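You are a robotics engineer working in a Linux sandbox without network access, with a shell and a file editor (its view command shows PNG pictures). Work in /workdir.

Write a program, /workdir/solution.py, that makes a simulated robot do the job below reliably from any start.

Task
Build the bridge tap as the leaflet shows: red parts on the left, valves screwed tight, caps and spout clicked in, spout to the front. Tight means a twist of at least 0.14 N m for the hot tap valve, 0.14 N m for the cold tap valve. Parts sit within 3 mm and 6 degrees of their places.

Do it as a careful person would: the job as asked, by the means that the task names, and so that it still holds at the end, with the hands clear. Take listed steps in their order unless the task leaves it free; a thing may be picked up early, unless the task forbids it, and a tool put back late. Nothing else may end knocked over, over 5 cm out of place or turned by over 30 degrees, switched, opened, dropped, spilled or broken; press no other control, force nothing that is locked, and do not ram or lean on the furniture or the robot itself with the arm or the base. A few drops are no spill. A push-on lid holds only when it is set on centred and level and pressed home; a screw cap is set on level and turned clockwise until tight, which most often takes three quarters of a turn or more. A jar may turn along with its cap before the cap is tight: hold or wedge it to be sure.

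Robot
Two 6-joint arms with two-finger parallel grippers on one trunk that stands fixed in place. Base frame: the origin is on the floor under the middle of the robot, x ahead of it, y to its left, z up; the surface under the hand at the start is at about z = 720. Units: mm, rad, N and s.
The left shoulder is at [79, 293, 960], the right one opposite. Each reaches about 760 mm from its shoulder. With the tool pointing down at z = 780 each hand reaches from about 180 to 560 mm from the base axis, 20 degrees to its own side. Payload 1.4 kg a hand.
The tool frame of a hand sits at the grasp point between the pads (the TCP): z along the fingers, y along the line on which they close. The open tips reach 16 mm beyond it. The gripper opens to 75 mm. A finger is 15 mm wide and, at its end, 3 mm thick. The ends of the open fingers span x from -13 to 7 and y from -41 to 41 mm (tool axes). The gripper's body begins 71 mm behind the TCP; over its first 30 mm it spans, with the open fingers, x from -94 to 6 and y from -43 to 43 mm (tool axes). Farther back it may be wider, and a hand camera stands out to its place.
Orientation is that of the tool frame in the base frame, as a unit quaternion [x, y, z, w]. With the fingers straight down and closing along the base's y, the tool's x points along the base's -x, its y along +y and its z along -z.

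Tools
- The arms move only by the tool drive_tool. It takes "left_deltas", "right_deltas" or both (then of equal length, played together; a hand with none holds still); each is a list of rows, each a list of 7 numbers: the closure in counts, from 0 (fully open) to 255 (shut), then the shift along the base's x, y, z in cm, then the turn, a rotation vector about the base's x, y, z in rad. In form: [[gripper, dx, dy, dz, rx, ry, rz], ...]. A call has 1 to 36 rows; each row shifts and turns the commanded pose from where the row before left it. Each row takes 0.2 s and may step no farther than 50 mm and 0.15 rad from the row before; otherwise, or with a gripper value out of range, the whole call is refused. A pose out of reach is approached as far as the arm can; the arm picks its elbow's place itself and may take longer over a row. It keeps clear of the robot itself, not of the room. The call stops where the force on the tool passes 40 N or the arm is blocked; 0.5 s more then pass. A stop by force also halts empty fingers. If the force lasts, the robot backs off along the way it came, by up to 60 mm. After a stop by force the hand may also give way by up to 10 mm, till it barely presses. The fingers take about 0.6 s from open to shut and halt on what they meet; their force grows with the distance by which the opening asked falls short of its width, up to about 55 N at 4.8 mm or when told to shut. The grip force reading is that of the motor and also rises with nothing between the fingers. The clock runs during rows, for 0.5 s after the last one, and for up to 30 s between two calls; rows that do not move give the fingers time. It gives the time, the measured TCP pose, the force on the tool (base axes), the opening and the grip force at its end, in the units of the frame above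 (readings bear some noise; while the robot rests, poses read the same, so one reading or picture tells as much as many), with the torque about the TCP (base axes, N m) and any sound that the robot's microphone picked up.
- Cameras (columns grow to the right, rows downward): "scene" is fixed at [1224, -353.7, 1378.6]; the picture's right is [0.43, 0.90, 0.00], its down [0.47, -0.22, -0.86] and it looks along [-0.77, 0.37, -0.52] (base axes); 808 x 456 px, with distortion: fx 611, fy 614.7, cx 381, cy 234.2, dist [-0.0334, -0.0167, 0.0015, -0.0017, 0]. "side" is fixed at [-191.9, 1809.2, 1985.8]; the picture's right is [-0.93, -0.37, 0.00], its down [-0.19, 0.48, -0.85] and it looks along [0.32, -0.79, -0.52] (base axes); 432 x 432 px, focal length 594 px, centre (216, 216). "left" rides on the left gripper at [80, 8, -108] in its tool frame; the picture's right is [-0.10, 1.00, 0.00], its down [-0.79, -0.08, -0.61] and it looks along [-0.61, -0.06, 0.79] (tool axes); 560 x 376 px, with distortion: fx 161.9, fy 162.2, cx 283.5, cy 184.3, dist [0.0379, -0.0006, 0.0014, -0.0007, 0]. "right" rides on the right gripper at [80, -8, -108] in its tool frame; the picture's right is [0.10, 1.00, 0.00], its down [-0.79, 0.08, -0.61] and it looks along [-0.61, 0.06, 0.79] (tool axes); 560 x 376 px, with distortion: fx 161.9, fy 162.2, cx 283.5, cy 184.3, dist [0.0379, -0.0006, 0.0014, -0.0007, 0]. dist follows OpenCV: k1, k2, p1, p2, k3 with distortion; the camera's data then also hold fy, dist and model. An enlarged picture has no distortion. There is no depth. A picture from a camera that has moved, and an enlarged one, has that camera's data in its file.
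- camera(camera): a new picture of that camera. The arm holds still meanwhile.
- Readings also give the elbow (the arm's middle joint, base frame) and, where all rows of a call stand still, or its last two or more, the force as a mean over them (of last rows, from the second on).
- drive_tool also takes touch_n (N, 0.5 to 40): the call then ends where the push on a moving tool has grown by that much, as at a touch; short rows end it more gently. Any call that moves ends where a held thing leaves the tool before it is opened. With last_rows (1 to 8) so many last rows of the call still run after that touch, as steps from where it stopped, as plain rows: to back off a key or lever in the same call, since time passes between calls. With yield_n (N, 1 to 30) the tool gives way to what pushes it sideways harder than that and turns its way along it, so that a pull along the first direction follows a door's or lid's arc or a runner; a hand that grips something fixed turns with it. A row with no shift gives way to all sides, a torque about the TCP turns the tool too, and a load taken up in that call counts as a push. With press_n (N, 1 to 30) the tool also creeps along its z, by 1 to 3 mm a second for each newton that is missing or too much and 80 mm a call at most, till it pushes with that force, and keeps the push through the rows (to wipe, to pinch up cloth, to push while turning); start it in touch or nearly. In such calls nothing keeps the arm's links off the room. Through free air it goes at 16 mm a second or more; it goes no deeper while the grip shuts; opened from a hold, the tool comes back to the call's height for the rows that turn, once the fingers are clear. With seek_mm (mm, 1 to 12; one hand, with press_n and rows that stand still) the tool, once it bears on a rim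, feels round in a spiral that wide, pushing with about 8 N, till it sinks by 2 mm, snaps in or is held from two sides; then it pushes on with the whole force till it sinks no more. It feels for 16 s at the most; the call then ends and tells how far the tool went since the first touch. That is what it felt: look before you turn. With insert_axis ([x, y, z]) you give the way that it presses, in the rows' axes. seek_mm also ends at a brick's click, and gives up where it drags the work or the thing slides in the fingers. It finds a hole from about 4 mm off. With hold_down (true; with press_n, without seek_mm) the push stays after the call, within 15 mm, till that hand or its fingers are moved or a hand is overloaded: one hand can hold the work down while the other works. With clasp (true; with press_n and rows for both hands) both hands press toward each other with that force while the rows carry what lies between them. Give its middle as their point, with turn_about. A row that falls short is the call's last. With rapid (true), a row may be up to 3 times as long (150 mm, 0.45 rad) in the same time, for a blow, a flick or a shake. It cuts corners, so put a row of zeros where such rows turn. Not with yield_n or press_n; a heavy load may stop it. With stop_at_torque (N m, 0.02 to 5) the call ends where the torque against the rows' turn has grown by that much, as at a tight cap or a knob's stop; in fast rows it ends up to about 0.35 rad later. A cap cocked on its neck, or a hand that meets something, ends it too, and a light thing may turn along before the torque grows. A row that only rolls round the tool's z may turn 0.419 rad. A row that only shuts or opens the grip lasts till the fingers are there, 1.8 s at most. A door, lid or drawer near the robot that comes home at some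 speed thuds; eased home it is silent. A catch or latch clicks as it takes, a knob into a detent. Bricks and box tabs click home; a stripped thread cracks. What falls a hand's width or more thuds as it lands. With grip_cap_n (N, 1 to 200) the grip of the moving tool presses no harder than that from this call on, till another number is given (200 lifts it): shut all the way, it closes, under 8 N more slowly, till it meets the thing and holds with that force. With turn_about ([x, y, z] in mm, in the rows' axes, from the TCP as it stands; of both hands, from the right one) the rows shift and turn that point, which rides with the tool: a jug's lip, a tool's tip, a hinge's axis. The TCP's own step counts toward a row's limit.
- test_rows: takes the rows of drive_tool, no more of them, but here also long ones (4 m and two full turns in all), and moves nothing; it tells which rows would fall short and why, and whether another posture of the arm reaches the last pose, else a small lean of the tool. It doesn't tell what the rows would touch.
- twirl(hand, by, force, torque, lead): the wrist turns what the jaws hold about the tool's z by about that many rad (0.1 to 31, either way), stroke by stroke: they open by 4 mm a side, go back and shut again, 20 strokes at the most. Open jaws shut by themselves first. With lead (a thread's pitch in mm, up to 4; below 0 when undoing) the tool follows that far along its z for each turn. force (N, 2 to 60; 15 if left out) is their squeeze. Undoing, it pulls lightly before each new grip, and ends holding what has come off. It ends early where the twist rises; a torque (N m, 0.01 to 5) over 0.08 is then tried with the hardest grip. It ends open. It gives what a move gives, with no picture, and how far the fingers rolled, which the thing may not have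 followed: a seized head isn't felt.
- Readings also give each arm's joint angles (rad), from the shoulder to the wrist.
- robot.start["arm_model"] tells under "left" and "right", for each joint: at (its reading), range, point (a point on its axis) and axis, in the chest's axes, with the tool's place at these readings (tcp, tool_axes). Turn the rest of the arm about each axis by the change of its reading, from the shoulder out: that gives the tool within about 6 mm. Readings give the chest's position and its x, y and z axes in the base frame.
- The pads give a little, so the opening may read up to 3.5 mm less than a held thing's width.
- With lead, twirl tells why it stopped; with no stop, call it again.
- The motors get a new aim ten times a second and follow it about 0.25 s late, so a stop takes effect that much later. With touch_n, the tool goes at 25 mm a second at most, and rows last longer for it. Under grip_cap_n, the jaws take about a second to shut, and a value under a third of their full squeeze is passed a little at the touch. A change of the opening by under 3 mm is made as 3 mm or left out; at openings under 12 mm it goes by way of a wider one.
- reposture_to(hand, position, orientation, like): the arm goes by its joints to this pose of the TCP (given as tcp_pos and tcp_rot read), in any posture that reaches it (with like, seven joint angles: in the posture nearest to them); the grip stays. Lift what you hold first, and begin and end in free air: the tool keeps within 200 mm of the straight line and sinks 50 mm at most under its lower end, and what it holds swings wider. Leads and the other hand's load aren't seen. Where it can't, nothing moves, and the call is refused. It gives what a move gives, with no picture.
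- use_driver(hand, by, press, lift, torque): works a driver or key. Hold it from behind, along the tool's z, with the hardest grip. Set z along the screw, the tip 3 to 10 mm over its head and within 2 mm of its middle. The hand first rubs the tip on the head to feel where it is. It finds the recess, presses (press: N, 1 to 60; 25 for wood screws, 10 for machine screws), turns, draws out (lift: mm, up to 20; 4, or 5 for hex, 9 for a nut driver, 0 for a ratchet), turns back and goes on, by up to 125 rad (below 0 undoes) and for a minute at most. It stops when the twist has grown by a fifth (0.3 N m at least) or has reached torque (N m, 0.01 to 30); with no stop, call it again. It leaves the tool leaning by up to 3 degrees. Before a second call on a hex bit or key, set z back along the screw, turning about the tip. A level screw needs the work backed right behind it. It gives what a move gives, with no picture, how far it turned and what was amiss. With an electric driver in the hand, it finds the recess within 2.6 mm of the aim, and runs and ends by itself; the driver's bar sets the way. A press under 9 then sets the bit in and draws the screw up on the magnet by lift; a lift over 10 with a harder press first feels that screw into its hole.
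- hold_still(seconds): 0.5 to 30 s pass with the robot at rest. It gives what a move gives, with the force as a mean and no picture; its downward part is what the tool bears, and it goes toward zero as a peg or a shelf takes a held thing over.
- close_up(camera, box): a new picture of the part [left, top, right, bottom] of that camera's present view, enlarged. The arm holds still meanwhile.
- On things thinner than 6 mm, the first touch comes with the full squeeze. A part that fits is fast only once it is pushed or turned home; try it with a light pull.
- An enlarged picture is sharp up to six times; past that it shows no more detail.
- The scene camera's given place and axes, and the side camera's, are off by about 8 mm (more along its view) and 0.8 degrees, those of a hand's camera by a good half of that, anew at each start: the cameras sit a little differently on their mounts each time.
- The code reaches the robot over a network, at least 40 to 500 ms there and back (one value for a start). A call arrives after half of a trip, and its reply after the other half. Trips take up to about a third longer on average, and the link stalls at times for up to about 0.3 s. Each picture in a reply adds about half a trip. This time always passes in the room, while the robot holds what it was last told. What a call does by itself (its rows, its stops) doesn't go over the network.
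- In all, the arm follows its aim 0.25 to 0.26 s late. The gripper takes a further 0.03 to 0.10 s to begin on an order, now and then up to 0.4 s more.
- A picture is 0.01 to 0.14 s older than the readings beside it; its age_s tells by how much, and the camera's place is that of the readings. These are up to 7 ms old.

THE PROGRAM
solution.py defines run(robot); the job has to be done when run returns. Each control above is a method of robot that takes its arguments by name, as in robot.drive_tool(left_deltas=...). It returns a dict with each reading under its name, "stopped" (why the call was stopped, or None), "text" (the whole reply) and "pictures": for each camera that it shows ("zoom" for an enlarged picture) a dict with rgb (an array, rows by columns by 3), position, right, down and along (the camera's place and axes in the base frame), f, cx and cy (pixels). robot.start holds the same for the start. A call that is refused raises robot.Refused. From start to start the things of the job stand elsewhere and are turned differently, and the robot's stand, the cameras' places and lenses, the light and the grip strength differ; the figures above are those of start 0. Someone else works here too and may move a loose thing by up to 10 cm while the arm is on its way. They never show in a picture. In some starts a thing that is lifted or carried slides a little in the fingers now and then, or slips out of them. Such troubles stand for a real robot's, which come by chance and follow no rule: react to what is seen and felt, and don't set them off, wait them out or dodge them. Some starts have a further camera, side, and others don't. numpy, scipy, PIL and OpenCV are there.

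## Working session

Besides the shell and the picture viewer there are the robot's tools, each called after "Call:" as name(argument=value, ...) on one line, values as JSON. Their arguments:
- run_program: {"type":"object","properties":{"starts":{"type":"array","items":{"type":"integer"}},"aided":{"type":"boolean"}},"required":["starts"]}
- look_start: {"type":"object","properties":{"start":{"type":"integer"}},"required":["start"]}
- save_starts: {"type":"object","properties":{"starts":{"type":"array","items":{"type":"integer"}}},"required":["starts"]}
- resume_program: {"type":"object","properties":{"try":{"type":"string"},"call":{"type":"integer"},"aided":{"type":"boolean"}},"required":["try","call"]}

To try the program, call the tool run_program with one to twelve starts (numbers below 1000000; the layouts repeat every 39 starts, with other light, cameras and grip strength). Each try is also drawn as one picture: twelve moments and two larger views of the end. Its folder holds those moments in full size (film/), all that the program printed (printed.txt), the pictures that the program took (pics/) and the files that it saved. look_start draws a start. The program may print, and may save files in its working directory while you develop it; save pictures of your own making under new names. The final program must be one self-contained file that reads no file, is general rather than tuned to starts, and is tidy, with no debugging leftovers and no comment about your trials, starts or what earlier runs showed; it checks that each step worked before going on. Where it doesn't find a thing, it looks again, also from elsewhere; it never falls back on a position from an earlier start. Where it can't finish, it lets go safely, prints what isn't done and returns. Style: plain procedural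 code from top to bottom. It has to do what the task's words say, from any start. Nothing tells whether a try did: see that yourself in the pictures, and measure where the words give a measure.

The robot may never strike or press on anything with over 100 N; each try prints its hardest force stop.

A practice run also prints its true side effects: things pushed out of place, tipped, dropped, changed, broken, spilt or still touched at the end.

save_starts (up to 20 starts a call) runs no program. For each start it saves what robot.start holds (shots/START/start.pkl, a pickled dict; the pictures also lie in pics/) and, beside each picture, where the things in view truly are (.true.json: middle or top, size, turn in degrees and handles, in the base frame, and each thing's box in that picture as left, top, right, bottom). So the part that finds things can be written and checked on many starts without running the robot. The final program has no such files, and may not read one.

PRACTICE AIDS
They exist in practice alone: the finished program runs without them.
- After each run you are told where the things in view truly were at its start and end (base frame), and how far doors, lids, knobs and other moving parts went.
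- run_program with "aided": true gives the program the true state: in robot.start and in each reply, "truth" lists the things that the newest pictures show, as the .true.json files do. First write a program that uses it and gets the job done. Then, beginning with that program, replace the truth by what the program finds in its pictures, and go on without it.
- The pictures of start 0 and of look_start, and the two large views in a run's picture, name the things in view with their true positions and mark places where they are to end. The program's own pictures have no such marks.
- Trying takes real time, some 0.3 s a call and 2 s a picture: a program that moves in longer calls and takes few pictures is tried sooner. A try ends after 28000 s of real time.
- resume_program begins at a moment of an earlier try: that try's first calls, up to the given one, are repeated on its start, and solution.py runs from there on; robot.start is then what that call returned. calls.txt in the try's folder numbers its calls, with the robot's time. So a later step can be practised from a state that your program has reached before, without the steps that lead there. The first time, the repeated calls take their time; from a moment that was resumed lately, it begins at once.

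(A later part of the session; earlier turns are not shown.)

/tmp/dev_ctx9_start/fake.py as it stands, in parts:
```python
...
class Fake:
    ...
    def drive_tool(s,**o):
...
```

Call:
run_program(starts=[1001,1004,1007,1010,1013,1016,1019,1022,1025,1028,1031,1034])

```text
start 1001: the program ran to its end; ended at 1685 s after 826 calls; force stops 0; side effects: none; picture: runs/043_start1001/film.png
truly, at the start (base frame, mm): deck flange middle [425.0, 266.0, 726.0], turned 7.0 degrees; deck flange middle [557.0, 321.0, 744.0], turned -141.0 degrees; bridge body middle [389.0, 9.0, 738.0], turned -72.0 degrees; valve shroud middle [426.0, -142.0, 732.0], turned -156.0 degrees; cross handle middle [546.0, -86.0, 746.0], turned -102.0 degrees; valve shroud middle [454.0, -222.0, 732.0], turned -126.0 degrees; cross handle middle [523.0, -359.0, 746.0], turned 127.0 degrees; spout bush middle [493.0, 171.0, 755.0], turned -139.0 degrees; hot tap valve middle [755.0, -185.0, 774.0], turned -90.0 degrees; hot index cap middle [520.0, -185.0, 744.0], turned -90.0 degrees; cold tap valve middle [755.0, -250.0, 774.0], turned -90.0 degrees; cold index cap middle [520.0, -245.0, 744.0], turned -90.0 degrees; swan neck spout middle [711.0, 287.0, 760.0], turned 111.0 degrees; tap kit board middle [640.0, 10.0, 740.0], turned -90.0 degrees; oak tap deck middle [660.0, 10.0, 770.0], turned -90.0 degrees
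truly, at the end (base frame, mm): deck flange middle [660.0, 99.0, 774.0], turned -7.0 degrees; deck flange middle [660.0, -81.0, 774.0], turned 174.0 degrees; bridge body middle [661.0, 10.0, 819.0], turned -90.0 degrees; valve shroud middle [661.0, 99.0, 862.0], turned -113.0 degrees; cross handle middle [662.0, 100.0, 882.0], turned -89.0 degrees; valve shroud middle [660.0, -81.0, 862.0], turned -125.0 degrees; cross handle middle [661.0, -81.0, 882.0], turned 179.0 degrees; spout bush middle [661.0, 10.0, 850.0], turned -34.0 degrees; hot tap valve middle [662.0, 100.0, 864.0], turned -76.0 degrees; hot index cap middle [662.0, 100.0, 897.0], turned -60.0 degrees; cold tap valve middle [660.0, -80.0, 864.0], turned -75.0 degrees; cold index cap middle [660.0, -80.0, 897.0], turned -92.0 degrees; swan neck spout middle [602.0, 10.0, 950.0], turned -90.0 degrees
The tap is built.

start 1004: the program ran to its end; ended at 1560 s after 809 calls; force stops 0; side effects: none; picture: runs/043_start1004/film.png
truly, at the start (base frame, mm): deck flange middle [507.0, 291.0, 744.0], turned -78.0 degrees; deck flange middle [470.0, 388.0, 744.0], turned -29.0 degrees; bridge body middle [404.0, 43.0, 769.0], turned -149.0 degrees; valve shroud middle [641.0, -254.0, 750.0], turned 82.0 degrees; cross handle middle [545.0, -195.0, 746.0], turned -90.0 degrees; valve shroud middle [402.0, -165.0, 732.0], turned -100.0 degrees; cross handle middle [538.0, -317.0, 746.0], turned 171.0 degrees; spout bush middle [399.0, 284.0, 737.0], turned -40.0 degrees; hot tap valve middle [705.0, -185.0, 774.0], turned -90.0 degrees; hot index cap middle [470.0, -185.0, 744.0], turned -90.0 degrees; cold tap valve middle [705.0, -250.0, 774.0], turned -90.0 degrees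; cold index cap middle [470.0, -245.0, 744.0], turned -90.0 degrees; swan neck spout middle [661.0, 287.0, 760.0], turned 111.0 degrees; oak tap deck middle [610.0, 10.0, 770.0], turned -90.0 degrees; tap kit board middle [590.0, 10.0, 740.0], turned -90.0 degrees
truly, at the end (base frame, mm): deck flange middle [610.0, -80.0, 774.0], turned -124.0 degrees; deck flange middle [610.0, 100.0, 774.0], turned -75.0 degrees; bridge body middle [611.0, 10.0, 819.0], turned -90.0 degrees; valve shroud middle [611.0, -80.0, 862.0], turned 98.0 degrees; cross handle middle [611.0, -80.0, 882.0], turned -90.0 degrees; valve shroud middle [611.0, 100.0, 862.0], turned -116.0 degrees; cross handle middle [610.0, 101.0, 882.0], turned -180.0 degrees; spout bush middle [611.0, 10.0, 850.0], turned -89.0 degrees; hot tap valve middle [611.0, 100.0, 864.0], turned -89.0 degrees; hot index cap middle [611.0, 100.0, 897.0], turned -64.0 degrees; cold tap valve middle [610.0, -80.0, 864.0], turned -75.0 degrees; cold index cap middle [610.0, -80.0, 897.0], turned -76.0 degrees; swan neck spout middle [551.0, 10.0, 950.0], turned -89.0 degrees
The tap is built.

start 1007: the program ran to its end; ended at 1475 s after 739 calls; force stops 0; side effects: none; picture: runs/043_start1007/film.png
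truly, at the start (base frame, mm): deck flange middle [487.0, 18.0, 744.0], turned 74.0 degrees; deck flange middle [499.0, 452.0, 744.0], turned -146.0 degrees; bridge body middle [306.0, 149.0, 738.0], turned -69.0 degrees; valve shroud middle [531.0, -192.0, 750.0], turned -171.0 degrees; cross handle middle [387.0, -5.0, 728.0], turned -168.0 degrees; valve shroud middle [631.0, -127.0, 750.0], turned -113.0 degrees; cross handle middle [521.0, -275.0, 746.0], turned 71.0 degrees; spout bush middle [507.0, 113.0, 755.0], turned -121.0 degrees; hot tap valve middle [705.0, -135.0, 774.0], turned -90.0 degrees; hot index cap middle [475.0, -154.0, 744.0], turned 167.0 degrees; cold tap valve middle [705.0, -200.0, 774.0], turned -90.0 degrees; cold index cap middle [470.0, -195.0, 744.0], turned -90.0 degrees; swan neck spout middle [661.0, 337.0, 760.0], turned 111.0 degrees; oak tap deck middle [610.0, 60.0, 770.0], turned -90.0 degrees; tap kit board middle [590.0, 60.0, 740.0], turned -90.0 degrees
truly, at the end (base frame, mm): deck flange middle [610.0, -31.0, 774.0], turned 73.0 degrees; deck flange middle [611.0, 150.0, 774.0], turned -177.0 degrees; bridge body middle [611.0, 60.0, 819.0], turned -90.0 degrees; valve shroud middle [611.0, 150.0, 862.0], turned -142.0 degrees; cross handle middle [611.0, 149.0, 882.0], turned -180.0 degrees; valve shroud middle [611.0, -30.0, 862.0], turned -114.0 degrees; cross handle middle [611.0, -30.0, 882.0], turned 89.0 degrees; spout bush middle [612.0, 60.0, 849.0], turned -107.0 degrees; hot tap valve middle [611.0, 150.0, 864.0], turned -60.0 degrees; hot index cap middle [611.0, 150.0, 897.0], turned -165.0 degrees; cold tap valve middle [611.0, -30.0, 864.0], turned -75.0 degrees; cold index cap middle [611.0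, -30.0, 897.0], turned -76.0 degrees; swan neck spout middle [552.0, 60.0, 950.0], turned -90.0 degrees
The tap is built.

start 1010: the program ran to its end; ended at 1721 s after 781 calls; force stops 0; side effects: none; picture: runs/043_start1010/film.png
truly, at the start (base frame, mm): deck flange middle [378.0, 210.0, 726.0], turned -129.0 degrees; deck flange middle [496.0, 314.0, 744.0], turned 149.0 degrees; bridge body middle [417.0, 24.0, 769.0], turned -150.0 degrees; valve shroud middle [398.0, -130.0, 732.0], turned -93.0 degrees; cross handle middle [630.0, -309.0, 746.0], turned -126.0 degrees; valve shroud middle [399.0, -228.0, 732.0], turned 57.0 degrees; cross handle middle [495.0, -400.0, 746.0], turned -75.0 degrees; spout bush middle [446.0, 134.0, 755.0], turned 179.0 degrees; hot tap valve middle [705.0, -235.0, 774.0], turned -90.0 degrees; hot index cap middle [470.0, -235.0, 744.0], turned -90.0 degrees; cold tap valve middle [705.0, -300.0, 774.0], turned -90.0 degrees; cold index cap middle [487.0, -313.0, 744.0], turned 56.0 degrees; swan neck spout middle [661.0, 237.0, 760.0], turned 111.0 degrees; oak tap deck middle [610.0, -40.0, 770.0], turned -90.0 degrees; tap kit board middle [590.0, -40.0, 740.0], turned -90.0 degrees
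truly, at the end (base frame, mm): deck flange middle [610.0, 50.0, 774.0], turned -145.0 degrees; deck flange middle [609.0, -130.0, 774.0], turned 71.0 degrees; bridge body middle [610.0, -40.0, 819.0], turned -90.0 degrees; valve shroud middle [610.0, 49.0, 862.0], turned -93.0 degrees; cross handle middle [609.0, -131.0, 882.0], turned -90.0 degrees; valve shroud middle [609.0, -131.0, 862.0], turned 55.0 degrees; cross handle middle [610.0, 49.0, 882.0], turned 1.0 degrees; spout bush middle [610.0, -40.0, 850.0], turned 147.0 degrees; hot tap valve middle [610.0, 50.0, 864.0], turned -73.0 degrees; hot index cap middle [610.0, 50.0, 897.0], turned -77.0 degrees; cold tap valve middle [610.0, -130.0, 864.0], turned -73.0 degrees; cold index cap middle [610.0, -130.0, 897.0], turned 69.0 degrees; swan neck spout middle [551.0, -40.0, 950.0], turned -90.0 degrees
The tap is built.

start 1013: the program ran to its end; ended at 1442 s after 696 calls; force stops 0; side effects: none; picture: runs/043_start1013/film.png
truly, at the start (base frame, mm): deck flange middle [489.0, 180.0, 744.0], turned -79.0 degrees; deck flange middle [428.0, 290.0, 744.0], turned -156.0 degrees; bridge body middle [348.0, -144.0, 769.0], turned -14.0 degrees; valve shroud middle [572.0, -346.0, 750.0], turned 74.0 degrees; cross handle middle [327.0, -254.0, 728.0], turned 65.0 degrees; valve shroud middle [482.0, -372.0, 750.0], turned -114.0 degrees; cross handle middle [398.0, -412.0, 746.0], turned -30.0 degrees; spout bush middle [354.0, 88.0, 737.0], turned -93.0 degrees; hot tap valve middle [655.0, -285.0, 774.0], turned -90.0 degrees; hot index cap middle [430.0, -274.0, 744.0], turned 176.0 degrees; cold tap valve middle [655.0, -350.0, 774.0], turned -90.0 degrees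; cold index cap middle [420.0, -345.0, 744.0], turned -90.0 degrees; swan neck spout middle [611.0, 187.0, 760.0], turned 111.0 degrees; oak tap deck middle [560.0, -90.0, 770.0], turned -90.0 degrees; tap kit board middle [540.0, -90.0, 740.0], turned -90.0 degrees
truly, at the end (base frame, mm): deck flange middle [560.0, -180.0, 774.0], turned -122.0 degrees; deck flange middle [560.0, 1.0, 774.0], turned 175.0 degrees; bridge body middle [561.0, -89.0, 819.0], turned -90.0 degrees; valve shroud middle [560.0, 1.0, 862.0], turned 106.0 degrees; cross handle middle [561.0, 1.0, 882.0], turned 90.0 degrees; valve shroud middle [561.0, -179.0, 862.0], turned -96.0 degrees; cross handle middle [560.0, -180.0, 882.0], turned 0.0 degrees; spout bush middle [561.0, -89.0, 849.0], turned -122.0 degrees; hot tap valve middle [561.0, 1.0, 864.0], turned -59.0 degrees; hot index cap middle [561.0, 1.0, 897.0], turned -153.0 degrees; cold tap valve middle [560.0, -179.0, 864.0], turned -67.0 degrees; cold index cap middle [560.0, -179.0, 897.0], turned -74.0 degrees; swan neck spout middle [501.0, -88.0, 950.0], turned -91.0 degrees
The tap is built.

start 1016: the program ran to its end; ended at 1397 s after 697 calls; force stops 0; side effects: none; picture: runs/043_start1016/film.png
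truly, at the start (base frame, mm): deck flange middle [443.0, 227.0, 744.0], turned 139.0 degrees; deck flange middle [392.0, 444.0, 744.0], turned 150.0 degrees; bridge body middle [337.0, 229.0, 759.0], turned 80.0 degrees; valve shroud middle [351.0, -22.0, 732.0], turned -136.0 degrees; cross handle middle [541.0, -88.0, 746.0], turned 21.0 degrees; valve shroud middle [349.0, 41.0, 732.0], turned 159.0 degrees; cross handle middle [454.0, -260.0, 746.0], turned 133.0 degrees; spout bush middle [339.0, 378.0, 737.0], turned 87.0 degrees; hot tap valve middle [655.0, -85.0, 774.0], turned -90.0 degrees; hot index cap middle [420.0, -85.0, 744.0], turned -90.0 degrees; cold tap valve middle [655.0, -150.0, 774.0], turned -90.0 degrees; cold index cap middle [435.0, -159.0, 744.0], turned -4.0 degrees; swan neck spout middle [611.0, 387.0, 760.0], turned 111.0 degrees; oak tap deck middle [560.0, 110.0, 770.0], turned -90.0 degrees; tap kit board middle [540.0, 110.0, 740.0], turned -90.0 degrees
truly, at the end (base frame, mm): deck flange middle [559.0, 21.0, 774.0], turned 129.0 degrees; deck flange middle [560.0, 201.0, 774.0], turned 122.0 degrees; bridge body middle [560.0, 111.0, 819.0], turned -91.0 degrees; valve shroud middle [559.0, 21.0, 862.0], turned -122.0 degrees; cross handle middle [561.0, 201.0, 882.0], turned -1.0 degrees; valve shroud middle [560.0, 201.0, 862.0], turned -169.0 degrees; cross handle middle [559.0, 21.0, 882.0], turned 180.0 degrees; spout bush middle [560.0, 111.0, 850.0], turned 27.0 degrees; hot tap valve middle [561.0, 201.0, 864.0], turned -76.0 degrees; hot index cap middle [561.0, 201.0, 897.0], turned -43.0 degrees; cold tap valve middle [559.0, 21.0, 864.0], turned -73.0 degrees; cold index cap middle [559.0, 21.0, 897.0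], turned 12.0 degrees; swan neck spout middle [501.0, 111.0, 950.0], turned -90.0 degrees
The tap is built.

start 1019: the program ran to its end; ended at 1311 s after 672 calls; force stops 0; side effects: none; picture: runs/043_start1019/film.png
truly, at the start (base frame, mm): deck flange middle [320.0, 236.0, 726.0], turned 68.0 degrees; deck flange middle [457.0, 482.0, 744.0], turned 28.0 degrees; bridge body middle [327.0, 55.0, 769.0], turned -6.0 degrees; valve shroud middle [473.0, -116.0, 750.0], turned 132.0 degrees; cross handle middle [333.0, -54.0, 728.0], turned 33.0 degrees; valve shroud middle [465.0, -55.0, 750.0], turned -168.0 degrees; cross handle middle [484.0, -272.0, 746.0], turned -109.0 degrees; spout bush middle [325.0, 324.0, 737.0], turned 70.0 degrees; hot tap valve middle [655.0, -85.0, 774.0], turned -90.0 degrees; hot index cap middle [420.0, -85.0, 744.0], turned -90.0 degrees; cold tap valve middle [655.0, -150.0, 774.0], turned -90.0 degrees; cold index cap middle [420.0, -145.0, 744.0], turned -90.0 degrees; swan neck spout middle [611.0, 387.0, 760.0], turned 111.0 degrees; oak tap deck middle [560.0, 110.0, 770.0], turned -90.0 degrees; tap kit board middle [540.0, 110.0, 740.0], turned -90.0 degrees
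truly, at the end (base frame, mm): deck flange middle [560.0, 19.0, 774.0], turned 103.0 degrees; deck flange middle [560.0, 200.0, 774.0], turned -16.0 degrees; bridge body middle [561.0, 110.0, 819.0], turned -90.0 degrees; valve shroud middle [561.0, 20.0, 862.0], turned 151.0 degrees; cross handle middle [561.0, 200.0, 882.0], turned 89.0 degrees; valve shroud middle [562.0, 200.0, 862.0], turned -150.0 degrees; cross handle middle [560.0, 20.0, 882.0], turned -90.0 degrees; spout bush middle [561.0, 110.0, 850.0], turned -3.0 degrees; hot tap valve middle [561.0, 200.0, 864.0], turned -57.0 degrees; hot index cap middle [561.0, 200.0, 897.0], turned -61.0 degrees; cold tap valve middle [561.0, 20.0, 864.0], turned -73.0 degrees; cold index cap middle [561.0, 20.0, 897.0], turned -73.0 degrees; swan neck spout middle [502.0, 110.0, 950.0], turned -90.0 degrees
The tap is built.

start 1022: the program ran to its end; ended at 1399 s after 722 calls; force stops 0; side effects: none; picture: runs/043_start1022/film.png
truly, at the start (base frame, mm): deck flange middle [432.0, 131.0, 744.0], turned 59.0 degrees; deck flange middle [431.0, 342.0, 744.0], turned -146.0 degrees; bridge body middle [373.0, -60.0, 769.0], turned -1.0 degrees; valve shroud middle [355.0, -1.0, 732.0], turned 129.0 degrees; cross handle middle [368.0, -129.0, 743.0], turned 95.0 degrees; valve shroud middle [318.0, -208.0, 732.0], turned 159.0 degrees; cross handle middle [439.0, -362.0, 746.0], turned 162.0 degrees; spout bush middle [321.0, 129.0, 737.0], turned -170.0 degrees; hot tap valve middle [655.0, -185.0, 774.0], turned -90.0 degrees; hot index cap middle [433.0, -197.0, 744.0], turned -68.0 degrees; cold tap valve middle [655.0, -250.0, 774.0], turned -90.0 degrees; cold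 index cap middle [422.0, -261.0, 744.0], turned 93.0 degrees; swan neck spout middle [611.0, 287.0, 760.0], turned 111.0 degrees; oak tap deck middle [560.0, 10.0, 770.0], turned -90.0 degrees; tap kit board middle [540.0, 10.0, 740.0], turned -90.0 degrees
truly, at the end (base frame, mm): deck flange middle [560.0, -81.0, 774.0], turned 45.0 degrees; deck flange middle [561.0, 100.0, 774.0], turned -176.0 degrees; bridge body middle [560.0, 10.0, 819.0], turned -90.0 degrees; valve shroud middle [560.0, 100.0, 862.0], turned 115.0 degrees; cross handle middle [560.0, 100.0, 882.0], turned 180.0 degrees; valve shroud middle [560.0, -80.0, 862.0], turned 87.0 degrees; cross handle middle [560.0, -80.0, 882.0], turned 179.0 degrees; spout bush middle [560.0, 10.0, 849.0], turned 160.0 degrees; hot tap valve middle [560.0, 100.0, 864.0], turned -60.0 degrees; hot index cap middle [560.0, 100.0, 897.0], turned -38.0 degrees; cold tap valve middle [560.0, -80.0, 864.0], turned -59.0 degrees; cold index cap middle [560.0, -80.0, 897.0], turned 124.0 degrees; swan neck spout middle [501.0, 10.0, 950.0], turned -90.0 degrees
The tap is built.

start 1025: the program ran to its end; ended at 1321 s after 636 calls; force stops 0; side effects: none; picture: runs/043_start1025/film.png
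truly, at the start (base frame, mm): deck flange middle [458.0, 67.0, 744.0], turned 175.0 degrees; deck flange middle [402.0, 427.0, 744.0], turned -139.0 degrees; bridge body middle [318.0, 41.0, 769.0], turned 135.0 degrees; valve shroud middle [603.0, -140.0, 750.0], turned -26.0 degrees; cross handle middle [495.0, -95.0, 746.0], turned -90.0 degrees; valve shroud middle [325.0, -147.0, 732.0], turned -26.0 degrees; cross handle middle [456.0, -218.0, 746.0], turned 128.0 degrees; spout bush middle [410.0, 262.0, 755.0], turned -29.0 degrees; hot tap valve middle [655.0, -85.0, 774.0], turned -90.0 degrees; hot index cap middle [401.0, -91.0, 744.0], turned 85.0 degrees; cold tap valve middle [655.0, -150.0, 774.0], turned -90.0 degrees; cold index cap middle [420.0, -145.0, 744.0], turned -90.0 degrees; swan neck spout middle [611.0, 387.0, 760.0], turned 110.0 degrees; oak tap deck middle [560.0, 110.0, 770.0], turned -90.0 degrees; tap kit board middle [540.0, 110.0, 740.0], turned -90.0 degrees
truly, at the end (base frame, mm): deck flange middle [560.0, 20.0, 774.0], turned 175.0 degrees; deck flange middle [560.0, 200.0, 774.0], turned -170.0 degrees; bridge body middle [561.0, 110.0, 819.0], turned -90.0 degrees; valve shroud middle [561.0, 20.0, 862.0], turned -12.0 degrees; cross handle middle [562.0, 199.0, 882.0], turned -90.0 degrees; valve shroud middle [561.0, 200.0, 862.0], turned 23.0 degrees; cross handle middle [560.0, 19.0, 882.0], turned 180.0 degrees; spout bush middle [561.0, 110.0, 849.0], turned -45.0 degrees; hot tap valve middle [562.0, 200.0, 864.0], turned -76.0 degrees; hot index cap middle [562.0, 200.0, 897.0], turned 114.0 degrees; cold tap valve middle [561.0, 20.0, 864.0], turned -74.0 degrees; cold index cap middle [561.0, 20.0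, 897.0], turned -74.0 degrees; swan neck spout middle [502.0, 109.0, 950.0], turned -89.0 degrees
The tap is built.

start 1028: the program ran to its end; ended at 1509 s after 710 calls; force stops 0; side effects: none; picture: runs/043_start1028/film.png
truly, at the start (base frame, mm): deck flange middle [415.0, 273.0, 744.0], turned -137.0 degrees; deck flange middle [414.0, 495.0, 744.0], turned -120.0 degrees; bridge body middle [428.0, 110.0, 777.0], turned -90.0 degrees; valve shroud middle [592.0, -163.0, 750.0], turned 159.0 degrees; cross handle middle [355.0, -119.0, 735.0], turned 80.0 degrees; valve shroud middle [495.0, -157.0, 750.0], turned 86.0 degrees; cross handle middle [427.0, -269.0, 746.0], turned 82.0 degrees; spout bush middle [264.0, 122.0, 734.0], turned -102.0 degrees; hot tap valve middle [655.0, -85.0, 774.0], turned -90.0 degrees; hot index cap middle [437.0, -71.0, 744.0], turned 165.0 degrees; cold tap valve middle [655.0, -150.0, 774.0], turned -90.0 degrees; cold index cap middle [420.0, -145.0, 744.0], turned -90.0 degrees; swan neck spout middle [611.0, 387.0, 760.0], turned 110.0 degrees; oak tap deck middle [560.0, 110.0, 770.0], turned -90.0 degrees; tap kit board middle [540.0, 110.0, 740.0], turned -90.0 degrees
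truly, at the end (base frame, mm): deck flange middle [561.0, 20.0, 774.0], turned -123.0 degrees; deck flange middle [560.0, 200.0, 774.0], turned -166.0 degrees; bridge body middle [561.0, 109.0, 819.0], turned -90.0 degrees; valve shroud middle [560.0, 19.0, 862.0], turned 172.0 degrees; cross handle middle [561.0, 199.0, 882.0], turned 179.0 degrees; valve shroud middle [561.0, 199.0, 862.0], turned 125.0 degrees; cross handle middle [561.0, 19.0, 882.0], turned 90.0 degrees; spout bush middle [561.0, 110.0, 850.0], turned -179.0 degrees; hot tap valve middle [561.0, 199.0, 864.0], turned -45.0 degrees; hot index cap middle [561.0, 199.0, 897.0], turned -164.0 degrees; cold tap valve middle [560.0, 19.0, 864.0], turned -71.0 degrees; cold index cap middle [560.0, 19.0, 897.0], turned -76.0 degrees; swan neck spout middle [502.0, 110.0, 950.0], turned -90.0 degrees
The tap is built.

start 1031: the program ran to its end; ended at 1397 s after 699 calls; force stops 0; side effects: none; picture: runs/043_start1031/film.png
truly, at the start (base frame, mm): deck flange middle [382.0, 260.0, 744.0], turned 48.0 degrees; deck flange middle [353.0, 370.0, 736.0], turned 77.0 degrees; bridge body middle [377.0, 152.0, 769.0], turned 10.0 degrees; valve shroud middle [547.0, -150.0, 750.0], turned 8.0 degrees; cross handle middle [335.0, -157.0, 728.0], turned -168.0 degrees; valve shroud middle [353.0, 51.0, 732.0], turned 15.0 degrees; cross handle middle [463.0, -262.0, 746.0], turned -143.0 degrees; spout bush middle [438.0, 346.0, 755.0], turned 142.0 degrees; hot tap valve middle [655.0, -135.0, 774.0], turned -90.0 degrees; hot index cap middle [420.0, -135.0, 744.0], turned -90.0 degrees; cold tap valve middle [655.0, -200.0, 774.0], turned -90.0 degrees; cold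 index cap middle [420.0, -195.0, 744.0], turned -90.0 degrees; swan neck spout middle [611.0, 337.0, 760.0], turned 111.0 degrees; oak tap deck middle [560.0, 60.0, 770.0], turned -90.0 degrees; tap kit board middle [540.0, 60.0, 740.0], turned -90.0 degrees
truly, at the end (base frame, mm): deck flange middle [560.0, 150.0, 774.0], turned 47.0 degrees; deck flange middle [560.0, -30.0, 774.0], turned -30.0 degrees; bridge body middle [560.0, 60.0, 819.0], turned -90.0 degrees; valve shroud middle [559.0, -30.0, 862.0], turned 19.0 degrees; cross handle middle [561.0, 150.0, 882.0], turned 180.0 degrees; valve shroud middle [561.0, 150.0, 862.0], turned 15.0 degrees; cross handle middle [560.0, -30.0, 882.0], turned -91.0 degrees; spout bush middle [561.0, 60.0, 849.0], turned 107.0 degrees; hot tap valve middle [561.0, 150.0, 864.0], turned -59.0 degrees; hot index cap middle [561.0, 150.0, 897.0], turned -58.0 degrees; cold tap valve middle [560.0, -30.0, 864.0], turned -72.0 degrees; cold index cap middle [560.0, -30.0, 897.0], turned -76.0 degrees; swan neck spout middle [501.0, 60.0, 950.0], turned -90.0 degrees
The tap is built.

start 1034: the program ran to its end; ended at 1818 s after 701 calls; force stops 0; side effects: none; picture: runs/043_start1034/film.png
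truly, at the start (base frame, mm): deck flange middle [389.0, 290.0, 744.0], turned -96.0 degrees; deck flange middle [364.0, 364.0, 738.0], turned 12.0 degrees; bridge body middle [428.0, 60.0, 777.0], turned -90.0 degrees; valve shroud middle [327.0, 126.0, 732.0], turned -71.0 degrees; cross handle middle [486.0, -132.0, 746.0], turned -96.0 degrees; valve shroud middle [359.0, 29.0, 741.0], turned 57.0 degrees; cross handle middle [409.0, -266.0, 746.0], turned 106.0 degrees; spout bush middle [361.0, 227.0, 737.0], turned 17.0 degrees; hot tap valve middle [655.0, -135.0, 774.0], turned -90.0 degrees; hot index cap middle [420.0, -135.0, 744.0], turned -90.0 degrees; cold tap valve middle [655.0, -200.0, 774.0], turned -90.0 degrees; cold index cap middle [420.0, -195.0, 744.0], turned -90.0 degrees; swan neck spout middle [611.0, 337.0, 760.0], turned 110.0 degrees; oak tap deck middle [560.0, 60.0, 770.0], turned -90.0 degrees; tap kit board middle [540.0, 60.0, 740.0], turned -90.0 degrees
truly, at the end (base frame, mm): deck flange middle [560.0, 150.0, 774.0], turned -109.0 degrees; deck flange middle [559.0, -30.0, 774.0], turned -105.0 degrees; bridge body middle [560.0, 60.0, 819.0], turned -91.0 degrees; valve shroud middle [559.0, -29.0, 862.0], turned -8.0 degrees; cross handle middle [561.0, 150.0, 882.0], turned -91.0 degrees; valve shroud middle [560.0, 150.0, 862.0], turned 171.0 degrees; cross handle middle [559.0, -29.0, 882.0], turned 179.0 degrees; spout bush middle [560.0, 60.0, 850.0], turned 20.0 degrees; hot tap valve middle [561.0, 150.0, 864.0], turned -60.0 degrees; hot index cap middle [561.0, 150.0, 897.0], turned -57.0 degrees; cold tap valve middle [559.0, -30.0, 864.0], turned -73.0 degrees; cold index cap middle [559.0, -30.0,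 897.0], turned -72.0 degrees; swan neck spout middle [501.0, 60.0, 950.0], turned -90.0 degrees
The tap is built.
```

```bash
cd /workdir/runs; ls 043_start1028; head -c 1500 043_start1028/calls.txt; echo; grep -n -i "torque" 043_start1028/calls.txt | cut -c1-330 | head -30; echo; grep -h -E "tighten|torque" 042_start28/log.txt | cut -c1-330 | head -30
```

```text
calls.txt
film
film.png
pics
printed.txt
solution.py
1 5.5 s drive_tool
2 5.7 s close_up
3 6.2 s close_up
4 12.6 s drive_tool
5 12.8 s close_up
6 16.9 s drive_tool
7 17.1 s close_up
8 22.6 s drive_tool
9 22.8 s close_up
10 29.6 s drive_tool
11 29.8 s close_up
12 36.6 s drive_tool
13 36.8 s close_up
14 42.2 s drive_tool
15 42.4 s close_up
16 48.0 s drive_tool
17 48.2 s close_up
18 54.0 s drive_tool
19 54.2 s close_up
20 68.8 s drive_tool
21 74.8 s drive_tool
22 75.1 s close_up
23 81.4 s drive_tool
24 81.6 s close_up
25 87.0 s drive_tool
26 87.2 s close_up
27 93.3 s drive_tool
28 93.5 s close_up
29 98.8 s drive_tool
30 99.0 s close_up
31 105.2 s drive_tool
32 105.5 s close_up
33 113.3 s drive_tool
34 113.6 s close_up
35 127.2 s drive_tool
36 127.5 s close_up
37 128.0 s close_up
38 128.4 s close_up
39 129.0 s close_up
40 130.9 s close_up
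41 132.0 s close_up
42 133.2 s close_up
43 135.6 s close_up
44 140.3 s drive_tool
45 140.5 s close_up
46 141.3 s close_up
47 142.4 s close_up
48 143.6 s close_up
49 144.9 s close_up
50 151.3 s drive_tool
51 151.5 s close_up
52 152.0 s close_up
53 153.1 s close_up
54 155.2 s close_up
55 156.5 s close_up
56 163.1 s drive_tool
57 163.4 s close_up
58 163.9 s close_up
59 169.4 s drive_tool
60 174.8 s drive_tool
61 175.0 s close_up
62 175.7 s close_up
63 176.8 s close_up
64 182.4 s drive_tool
65 182.6 s close_up
66 183.3 s close_up
67 189.6 s drive_tool
68 189.8 s close_up
69 190.3 s close_up
70 195.5 s drive_tool
71 195.7 s close_up
72 197.8 s drive_tool
73 199.4 s drive_tool
74 199.6 s close_up
75 202

[248 571] REPLY ['stopped in row 18 (left hand): the torque grew by the amount asked; the commanded pose is now the measured one'] [[0.1, -0.4, -0.3], [0.22, -0.05, 0.37], [0.1, -1.0, -0.8], [-0.02, -0.02, -0.01]] []
[249 572] tighten gap 22.60 stopped True gone 12.87
[253 576] REPLY ['stopped in row 6 (left hand): the torque grew by the amount asked; the commanded pose is now the measured one'] [[0.1, 0.3, -0.1], [0.16, 0.02, 0.36], [0.2, 0.1, 0.2], [-0.02, -0.01, 0.01]] []
[254 578] tighten gap 22.60 stopped True gone 0.09
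[353 818] REPLY ['stopped in row 7 (right hand): the torque grew by the amount asked; the commanded pose is now the measured one'] [[0.2, 0.4, -0.5], [0.0, -0.02, -0.01], [-0.5, -0.3, -0.5], [0.06, 0.09, 0.2]] []
[354 819] tighten gap 22.60 stopped True gone 1.26
[358 823] REPLY ['stopped in row 5 (right hand): the torque grew by the amount asked; the commanded pose is now the measured one'] [[-0.6, -0.5, -0.7], [0.0, 0.01, 0.04], [-0.5, -0.4, 0.7], [0.05, 0.08, 0.17]] []
[359 824] tighten gap 22.60 stopped True gone 0.09
```

View /workdir/runs/043_start1028/film.png

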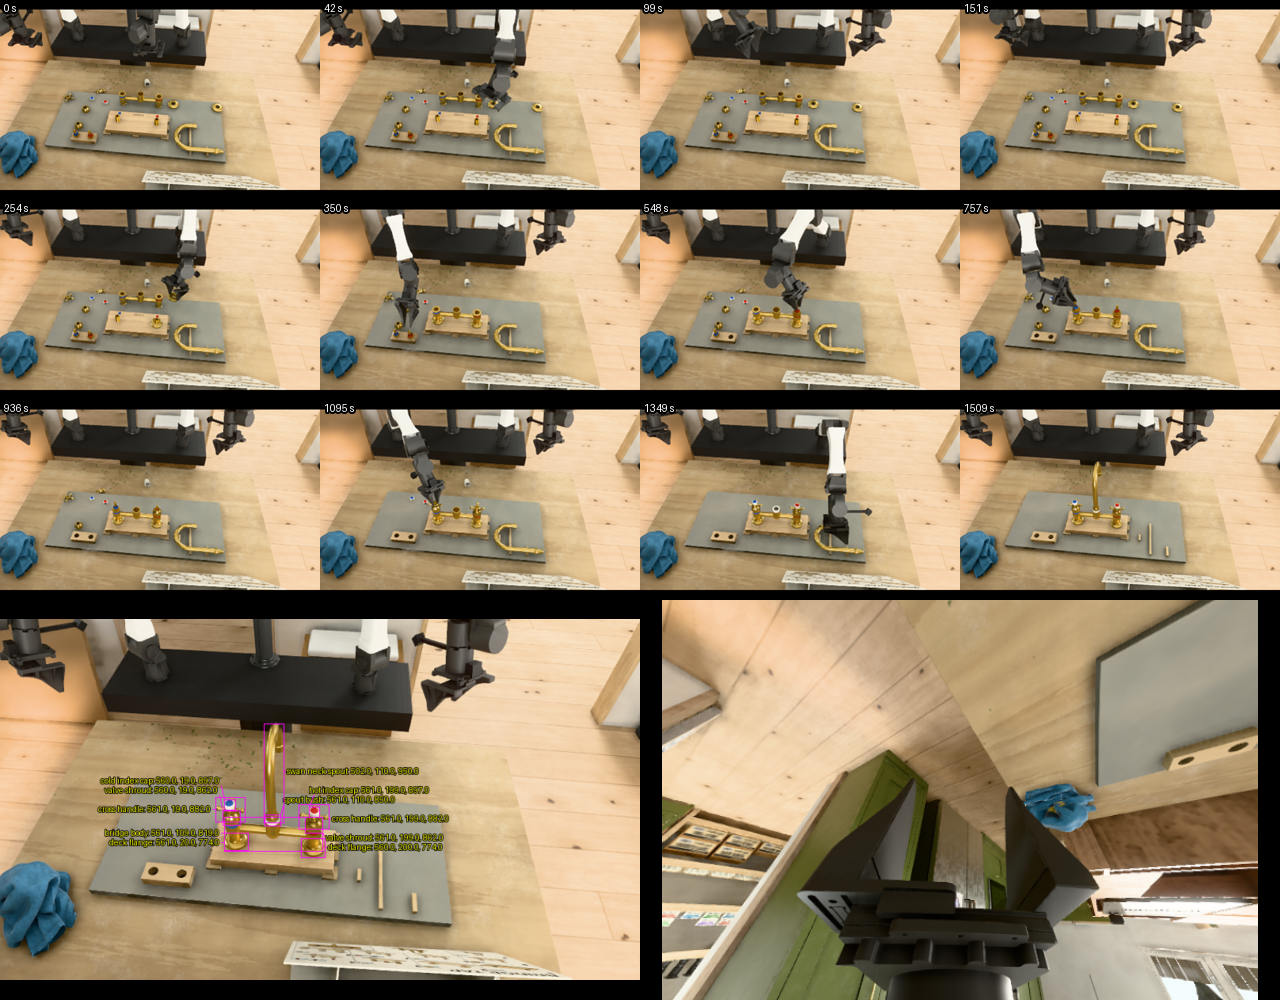

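```bash
cd /workdir/runs; for r in 042_start* 041_start*; do echo "== $r"; python3 - $r <<'E'
import sys,re
L=open(sys.argv[1]+'/log.txt').read().split('\n')
cur=None;out=[];yaw={}
for l in L:
    m=re.search(r'MARK screw (\w+)',l)
    if m: out.append('\n  '+m.group(1)+':')
    m=re.search(r'strokes (\w+) (\[.*\])',l)
    if m: out.append(m.group(1)+m.group(2));hand=m.group(1)
    if 'torque grew' in l and 'REPLY' in l:
        v=re.findall(r'\[(-?[\d.]+), (-?[\d.]+), (-?[\d.]+)\]',l)
        out.append('tz=%s'%v[1 if 'left hand' in l else 3][2])
    m=re.search(r'tighten gap (\S+) stopped (\w+) gone (\S+)',l)
    if m: out.append('(%s %s %s)'%(m.group(1)[:4],m.group(2)[0],m.group(3)))
    for m in re.finditer(r'(hot|cold) tap valve \[([^\]]*)\] y(-?\d+)',l): yaw[m.group(1)]=m.group(3)
print(' '.join(out),yaw)
E
done 2>&1 | cut -c1-260
```

```text
== 042_start105

  hot: left[ 65.  30. -90.] tz=0.27 (22.4 T 23.89) tz=0.27 (22.4 T 0.29) 
  cold: right[ 45.  80. -50.] tz=0.24 (22.4 T 0.51) tz=0.26 (22.4 T 0.02) {'hot': '-171', 'cold': '-20'}
== 042_start110

  hot: left[ 65.  45. -75.] tz=0.22 (22.5 T 10.90) tz=0.46 (22.5 T 0.04) 
  cold: right[ 70.  80. -30.] tz=0.29 (22.5 T 12.64) tz=0.25 (22.5 T -0.00) {'hot': '-83', 'cold': '-74'}
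== 042_start113

  hot: left[ 65.  25. -75.] tz=0.22 (22.6 T 11.33) tz=0.31 (22.3 T 0.11) 
  cold: right[ 70.  75. -45.] tz=0.26 (22.6 T 18.59) tz=0.22 (22.6 T 0.16) {'hot': '-60', 'cold': '-73'}
== 042_start114

  hot: left[ 50.  40. -85.] tz=0.25 (22.4 T 0.45) tz=0.35 (22.4 T -0.03) 
  cold: right[ 65.  90. -40.] tz=0.62 (22.4 T 13.47) tz=0.23 (22.6 T 0.55) {'hot': '-60', 'cold': '122'}
== 042_start23

  hot: left[ 65.  35. -90.] tz=0.19 (22.8 T 5.34) tz=0.13 (22.6 T 0.26) 
  cold: right[ 45.  80. -45.] tz=0.15 (22.8 T 0.88) tz=0.17 (22.8 T 1.92) {'hot': '-60', 'cold': '-72'}
== 042_start28

  hot: left[ 70.  35. -90.] tz=0.37 (22.6 T 12.87) tz=0.36 (22.6 T 0.09) 
  cold: right[ 50.  80. -50.] tz=0.2 (22.6 T 1.26) tz=0.17 (22.6 T 0.09) {'hot': '-60', 'cold': '-70'}
== 042_start31

  hot: left[ 65.  35. -90.] tz=0.19 (22.4 T 9.39) tz=0.32 (22.4 T 0.27) 
  cold: right[ 50.  85. -45.] tz=0.22 (22.4 T 0.36) tz=0.18 (22.4 T -0.02) {'hot': '-61', 'cold': '-77'}
== 042_start34

  hot: left[ 55.  40. -85.] tz=0.15 (22.6 T 0.21) tz=0.23 (22.3 T 0.33) 
  cold: right[ 60.  90. -40.] (22.3 F 28.05) tz=0.12 (22.6 T 17.49) tz=0.27 (22.6 T 0.05) {'hot': '-60', 'cold': '-29'}
== 042_start50

  hot: left[ 40.  55. -75.] tz=0.19 (22.4 T 0.91) tz=0.2 (22.4 T -0.00) 
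  cold: right[ 70.  90. -25.] tz=0.28 (22.4 T 0.37) tz=0.28 (22.4 T 0.13) {'hot': '-28', 'cold': '-21'}
== 042_start57

  hot: left[ 70.  20. -60.] (22.8 F 28.40) (22.4 F 27.95) tz=0.37 (22.8 T 1.08) tz=0.41 (22.8 T -0.14) 
  cold: right[ 70.  60. -25.] tz=0.27 (22.4 T 0.61) tz=0.25 (22.4 T 0.06) {'hot': '-57', 'cold': '-76'}
== 042_start8
 {}
== 042_start94

  hot: left[ 70.  30. -85.] tz=0.16 (22.6 T 10.72) tz=0.54 (23.2 T 0.46) 
  cold: right[ 55.  80. -50.] tz=0.24 (22.4 T 0.40) tz=0.27 (22.4 T 1.00) {'hot': '-57', 'cold': '-74'}
== 041_start22

  hot: left[ 40.  50. -80.] tz=0.15 (22.5 T 0.42) tz=0.21 (22.5 T 0.14) 
  cold: right[ 70.  90. -35.] tz=0.2 (22.5 T 10.94) tz=0.23 (22.5 T 0.81) {'hot': '-73', 'cold': '138'}
== 041_start23

  hot: left[ 70.  35. -90.] tz=0.22 (22.6 T 0.14) tz=0.28 (22.6 T 0.11) 
  cold: right[ 50.  85. -45.] tz=0.18 (22.4 T -0.05) tz=0.24 (22.6 T 0.02) {'hot': '-70', 'cold': '-75'}
== 041_start24

  hot: left[ 45.  50. -80.] tz=0.24 (22.4 T 0.30) tz=0.19 (22.4 T 0.05) 
  cold: right[ 65.  90. -30.] tz=0.12 (22.4 T 17.70) tz=0.24 (22.4 T 0.27) {'hot': '-88', 'cold': '-57'}
== 041_start26

  hot: left[ 70.  30. -70.] tz=0.15 (22.5 T 14.43) tz=0.3 (22.5 T 0.12) 
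  cold: right[ 70.  70. -30.] tz=0.34 (22.8 T 14.81) tz=0.26 (22.5 T 0.69) {'hot': '-74', 'cold': '-74'}
== 041_start28

  hot: left[ 70.  35. -90.] tz=0.2 (22.6 T 14.70) tz=0.38 (22.6 T 0.08) 
  cold: right[ 50.  80. -50.] tz=0.14 (22.6 T 1.96) tz=0.23 (22.6 T 0.16) {'hot': '-75', 'cold': '-72'}
== 041_start31

  hot: left[ 65.  35. -90.] tz=0.11 (22.7 T 1.78) tz=0.35 (22.4 T 0.24) 
  cold: right[ 50.  85. -45.] tz=0.24 (22.4 T 0.58) tz=0.28 (22.4 T 0.06) {'hot': '-60', 'cold': '-29'}
== 041_start33

  hot: left[ 45.  50. -80.] tz=0.33 (22.6 T 0.38) tz=0.2 (22.6 T -0.07) 
  cold: right[ 70.  90. -35.] tz=0.3 (22.8 T 0.68) tz=0.26 (22.6 T 1.44) {'hot': '-60', 'cold': '14'}
== 041_start34

  hot: left[ 55.  40. -85.] tz=0.22 (22.6 T 0.58) tz=0.32 (22.6 T 0.07) 
  cold: right[ 60.  90. -40.] (22.6 F 28.18) tz=0.2 (22.6 T 17.15) tz=0.2 (22.6 T 0.09) {'hot': '-60', 'cold': '-74'}
== 041_start37

  hot: left[ 70.  25. -85.] tz=0.18 (22.5 T 5.21) tz=0.34 (22.5 T 0.05) 
  cold: right[ 55.  75. -50.] tz=0.2 (22.5 T 0.21) tz=0.27 (22.5 T 0.14) {'hot': '-61', 'cold': '-75'}
== 041_start38

  hot: left[ 70.  30. -90.] tz=0.23 (22.5 T 10.48) tz=0.51 (22.8 T -0.00) 
  cold: right[ 50.  80. -50.] (22.5 F 28.11) tz=0.24 (22.5 T 19.14) tz=0.14 (22.5 T 0.98) {'hot': '-60', 'cold': '-83'}
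== 041_start50

  hot: left[ 45.  55. -75.] tz=0.14 (22.4 T 1.38) tz=0.19 (22.4 T 0.45) 
  cold: right[ 70.  90. -25.] tz=0.31 (22.7 T 0.10) tz=0.27 (22.4 T 1.23) {'hot': '-76', 'cold': '-77'}
== 041_start8

  hot: left[ 50.  40. -85.] tz=0.17 (22.5 T 0.47) tz=0.29 (22.5 T 0.04) 
  cold: right[ 65.  90. -40.] tz=0.32 (22.5 T 0.38) tz=0.3 (22.5 T 0.11) {'hot': '-76', 'cold': '-62'}
```

```bash
cd /workdir; grep -c crack runs/04[12]_start*/log.txt | grep -v ':0'; grep -n reposture runs/043_start1028/calls.txt; grep -n reposture runs/043_start1022/calls.txt; cmp solution.py final_043.py && echo same
cat > dev/probe_undo.py <<'E'
import numpy as np
from scipy.spatial.transform import Rotation as Ro
def run(robot):
    s=robot.start
    hand='left' if 15<s['left_finger_gap']<30 else 'right'
    def yaw(r):
        R=Ro.from_quat(r[hand+'_tcp_rot']).as_matrix();return np.degrees(np.arctan2(R[1,1],R[0,1]))
    def valves():
        t=robot.camera(camera='scene')['truth'];t=t['things'] if isinstance(t,dict) else t
        return [(x['name'][:4],x.get('yaw')) for x in t if 'tap valve' in x['name']]
    print(hand,'gap',s[hand+'_finger_gap'],'yaw %.1f'%yaw(s),valves())
    r=s
    for limit in (.1,.14,.18,.22,.26,.3,.4):
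        z=Ro.from_quat(r[hand+'_tcp_rot']).as_matrix()[:,2]*9
        r=robot.drive_tool(**{hand+'_deltas':[[255,0,0,0,0,0,.008]]*30},stop_at_torque=limit,turn_about=z.tolist())
        print(limit,r['stopped'],'yaw %.1f'%yaw(r),r[hand+'_torque'],valves())
        if not r['stopped']: break
E
cp dev/probe_undo.py solution.py
```

```text
245:245 586.5 s reposture_to
250:250 592.7 s reposture_to
358:358 852.0 s reposture_to
363:363 858.0 s reposture_to
692:692 1460.6 s reposture_to
239:239 516.9 s reposture_to
244:244 521.7 s reposture_to
339:339 751.1 s reposture_to
348:348 765.0 s reposture_to
same
```

Call:
resume_program(try="043_start1028", call=250, aided=true)

```text
start 1028: the program ran to its end; ended at 609 s after 9 calls; force stops 0; side effects: bridge tap hot valve is still touched; picture: runs/044_start1028/film.png
truly, at the start (base frame, mm): deck flange middle [415.0, 273.0, 744.0], turned -137.0 degrees; deck flange middle [414.0, 495.0, 744.0], turned -120.0 degrees; bridge body middle [428.0, 110.0, 777.0], turned -90.0 degrees; valve shroud middle [592.0, -163.0, 750.0], turned 159.0 degrees; cross handle middle [355.0, -119.0, 735.0], turned 80.0 degrees; valve shroud middle [495.0, -157.0, 750.0], turned 86.0 degrees; cross handle middle [427.0, -269.0, 746.0], turned 82.0 degrees; spout bush middle [264.0, 122.0, 734.0], turned -102.0 degrees; hot tap valve middle [655.0, -85.0, 774.0], turned -90.0 degrees; hot index cap middle [437.0, -71.0, 744.0], turned 165.0 degrees; cold tap valve middle [655.0, -150.0, 774.0], turned -90.0 degrees; cold index cap middle [420.0, -145.0, 744.0], turned -90.0 degrees; swan neck spout middle [611.0, 387.0, 760.0], turned 110.0 degrees; oak tap deck middle [560.0, 110.0, 770.0], turned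 -90.0 degrees; tap kit board middle [540.0, 110.0, 740.0], turned -90.0 degrees
truly, at the end (base frame, mm): deck flange middle [559.0, 20.0, 774.0], turned -123.0 degrees; deck flange middle [559.0, 200.0, 774.0], turned -167.0 degrees; bridge body middle [559.0, 110.0, 819.0], turned -90.0 degrees; valve shroud middle [592.0, -163.0, 750.0], turned 159.0 degrees; cross handle middle [354.0, -119.0, 735.0], turned 80.0 degrees; valve shroud middle [495.0, -157.0, 750.0], turned 86.0 degrees; cross handle middle [427.0, -269.0, 746.0], turned 82.0 degrees; spout bush middle [264.0, 122.0, 734.0], turned -102.0 degrees; hot tap valve middle [558.0, 200.0, 864.0], turned -33.0 degrees; hot index cap middle [437.0, -71.0, 744.0], turned 165.0 degrees; cold tap valve middle [655.0, -150.0, 774.0], turned -90.0 degrees; cold index cap middle [420.0, -145.0, 744.0], turned -90.0 degrees; swan neck spout middle [611.0, 387.0, 760.0], turned 111.0 degrees; oak tap deck middle [560.0, 110.0, 770.0], turned -90.0 degrees; tap kit board middle [540.0, 110.0, 740.0], turned -90.0 degrees; bridge tap leaflet middle [859.0, 390.0, 853.0], turned -88.0 degrees
left gap 22.3 yaw 105.0 [('hot ', -45.0), ('cold', -90.0)]
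0.1 stopped in row 6 (left hand): the torque grew by the amount asked; the commanded pose is now the measured one yaw 105.3 [0.05, 0.02, 0.01] [('hot ', -45.0), ('cold', -90.0)]
0.14 stopped in row 7 (left hand): the torque grew by the amount asked; the commanded pose is now the measured one yaw 105.9 [0.04, 0.0, -0.09] [('hot ', -45.0), ('cold', -90.0)]
0.18 stopped in row 6 (left hand): the torque grew by the amount asked; the commanded pose is now the measured one yaw 106.2 [0.0, 0.02, -0.06] [('hot ', -45.0), ('cold', -90.0)]
0.22 None yaw 118.0 [0.06, 0.02, -0.32] [('hot ', -33.0), ('cold', -90.0)]
```

Call:
resume_program(try="043_start1028", call=363, aided=true)

```text
start 1028: the program ran to its end; ended at 878 s after 9 calls; force stops 0; side effects: bridge tap cold valve is still touched; picture: runs/045_start1028/film.png
truly, at the start (base frame, mm): deck flange middle [415.0, 273.0, 744.0], turned -137.0 degrees; deck flange middle [414.0, 495.0, 744.0], turned -120.0 degrees; bridge body middle [428.0, 110.0, 777.0], turned -90.0 degrees; valve shroud middle [592.0, -163.0, 750.0], turned 159.0 degrees; cross handle middle [355.0, -119.0, 735.0], turned 80.0 degrees; valve shroud middle [495.0, -157.0, 750.0], turned 86.0 degrees; cross handle middle [427.0, -269.0, 746.0], turned 82.0 degrees; spout bush middle [264.0, 122.0, 734.0], turned -102.0 degrees; hot tap valve middle [655.0, -85.0, 774.0], turned -90.0 degrees; hot index cap middle [437.0, -71.0, 744.0], turned 165.0 degrees; cold tap valve middle [655.0, -150.0, 774.0], turned -90.0 degrees; cold index cap middle [420.0, -145.0, 744.0], turned -90.0 degrees; swan neck spout middle [611.0, 387.0, 760.0], turned 110.0 degrees; oak tap deck middle [560.0, 110.0, 770.0],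 turned -90.0 degrees; tap kit board middle [540.0, 110.0, 740.0], turned -90.0 degrees
truly, at the end (base frame, mm): deck flange middle [560.0, 20.0, 774.0], turned -123.0 degrees; deck flange middle [560.0, 200.0, 774.0], turned -167.0 degrees; bridge body middle [559.0, 109.0, 819.0], turned -90.0 degrees; valve shroud middle [592.0, -163.0, 750.0], turned 159.0 degrees; cross handle middle [353.0, -119.0, 734.0], turned 80.0 degrees; valve shroud middle [495.0, -157.0, 750.0], turned 86.0 degrees; cross handle middle [427.0, -269.0, 746.0], turned 82.0 degrees; spout bush middle [264.0, 122.0, 734.0], turned -102.0 degrees; hot tap valve middle [559.0, 199.0, 864.0], turned -45.0 degrees; hot index cap middle [437.0, -71.0, 744.0], turned 165.0 degrees; cold tap valve middle [559.0, 19.0, 864.0], turned -55.0 degrees; cold index cap middle [420.0, -145.0, 744.0], turned -90.0 degrees; swan neck spout middle [611.0, 387.0, 760.0], turned 111.0 degrees; oak tap deck middle [560.0, 110.0, 770.0], turned -90.0 degrees; tap kit board middle [540.0, 110.0, 740.0], turned -90.0 degrees
right gap 22.3 yaw 138.6 [('hot ', -45.0), ('cold', -73.0)]
0.1 stopped in row 6 (right hand): the torque grew by the amount asked; the commanded pose is now the measured one yaw 138.9 [-0.01, 0.01, -0.02] [('hot ', -45.0), ('cold', -72.0)]
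0.14 stopped in row 6 (right hand): the torque grew by the amount asked; the commanded pose is now the measured one yaw 139.0 [-0.01, 0.02, -0.05] [('hot ', -45.0), ('cold', -72.0)]
0.18 stopped in row 22 (right hand): the torque grew by the amount asked; the commanded pose is now the measured one yaw 145.8 [-0.01, 0.01, -0.06] [('hot ', -45.0), ('cold', -66.0)]
0.22 None yaw 156.7 [0.08, -0.2, -0.25] [('hot ', -45.0), ('cold', -55.0)]
```

```bash
cd /workdir; cat > dev/probe_curve.py <<'E'
import numpy as np
from scipy.spatial.transform import Rotation as Ro
def run(robot):
    s=robot.start
    hand='left' if 15<s['left_finger_gap']<30 else 'right'
    def yaw(r):
        R=Ro.from_quat(r[hand+'_tcp_rot']).as_matrix();return np.degrees(np.arctan2(R[1,1],R[0,1]))
    def valves():
        t=robot.camera(camera='scene')['truth'];t=t['things'] if isinstance(t,dict) else t
        return [(x['name'][:4],x.get('yaw')) for x in t if 'tap valve' in x['name'] or 'body' in x['name']]
    print(hand,'gap',s[hand+'_finger_gap'],'yaw %.1f'%yaw(s),valves())
    r=s;cmd=0
    for k,step in enumerate([.035]*20+[-.035]*26+[.035]*12):
        z=Ro.from_quat(r[hand+'_tcp_rot']).as_matrix()[:,2]*9
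        r=robot.drive_tool(**{hand+'_deltas':[[255,0,0,0,0,0,step/2]]*2+[[255,0,0,0,0,0,0]]*2},turn_about=z.tolist())
        cmd+=step
        print('cmd %.0f'%np.degrees(cmd),'yaw %.1f'%(yaw(r)-yaw(s)),r[hand+'_torque'],r[hand+'_contact_force'],valves() if k%3==0 or 38<k<52 else '',r['stopped'] or '',[l for l in r['text'].split('\n') if 'heard' in l] or '')
E
cp dev/probe_curve.py solution.py
```

```text
(no output)
```

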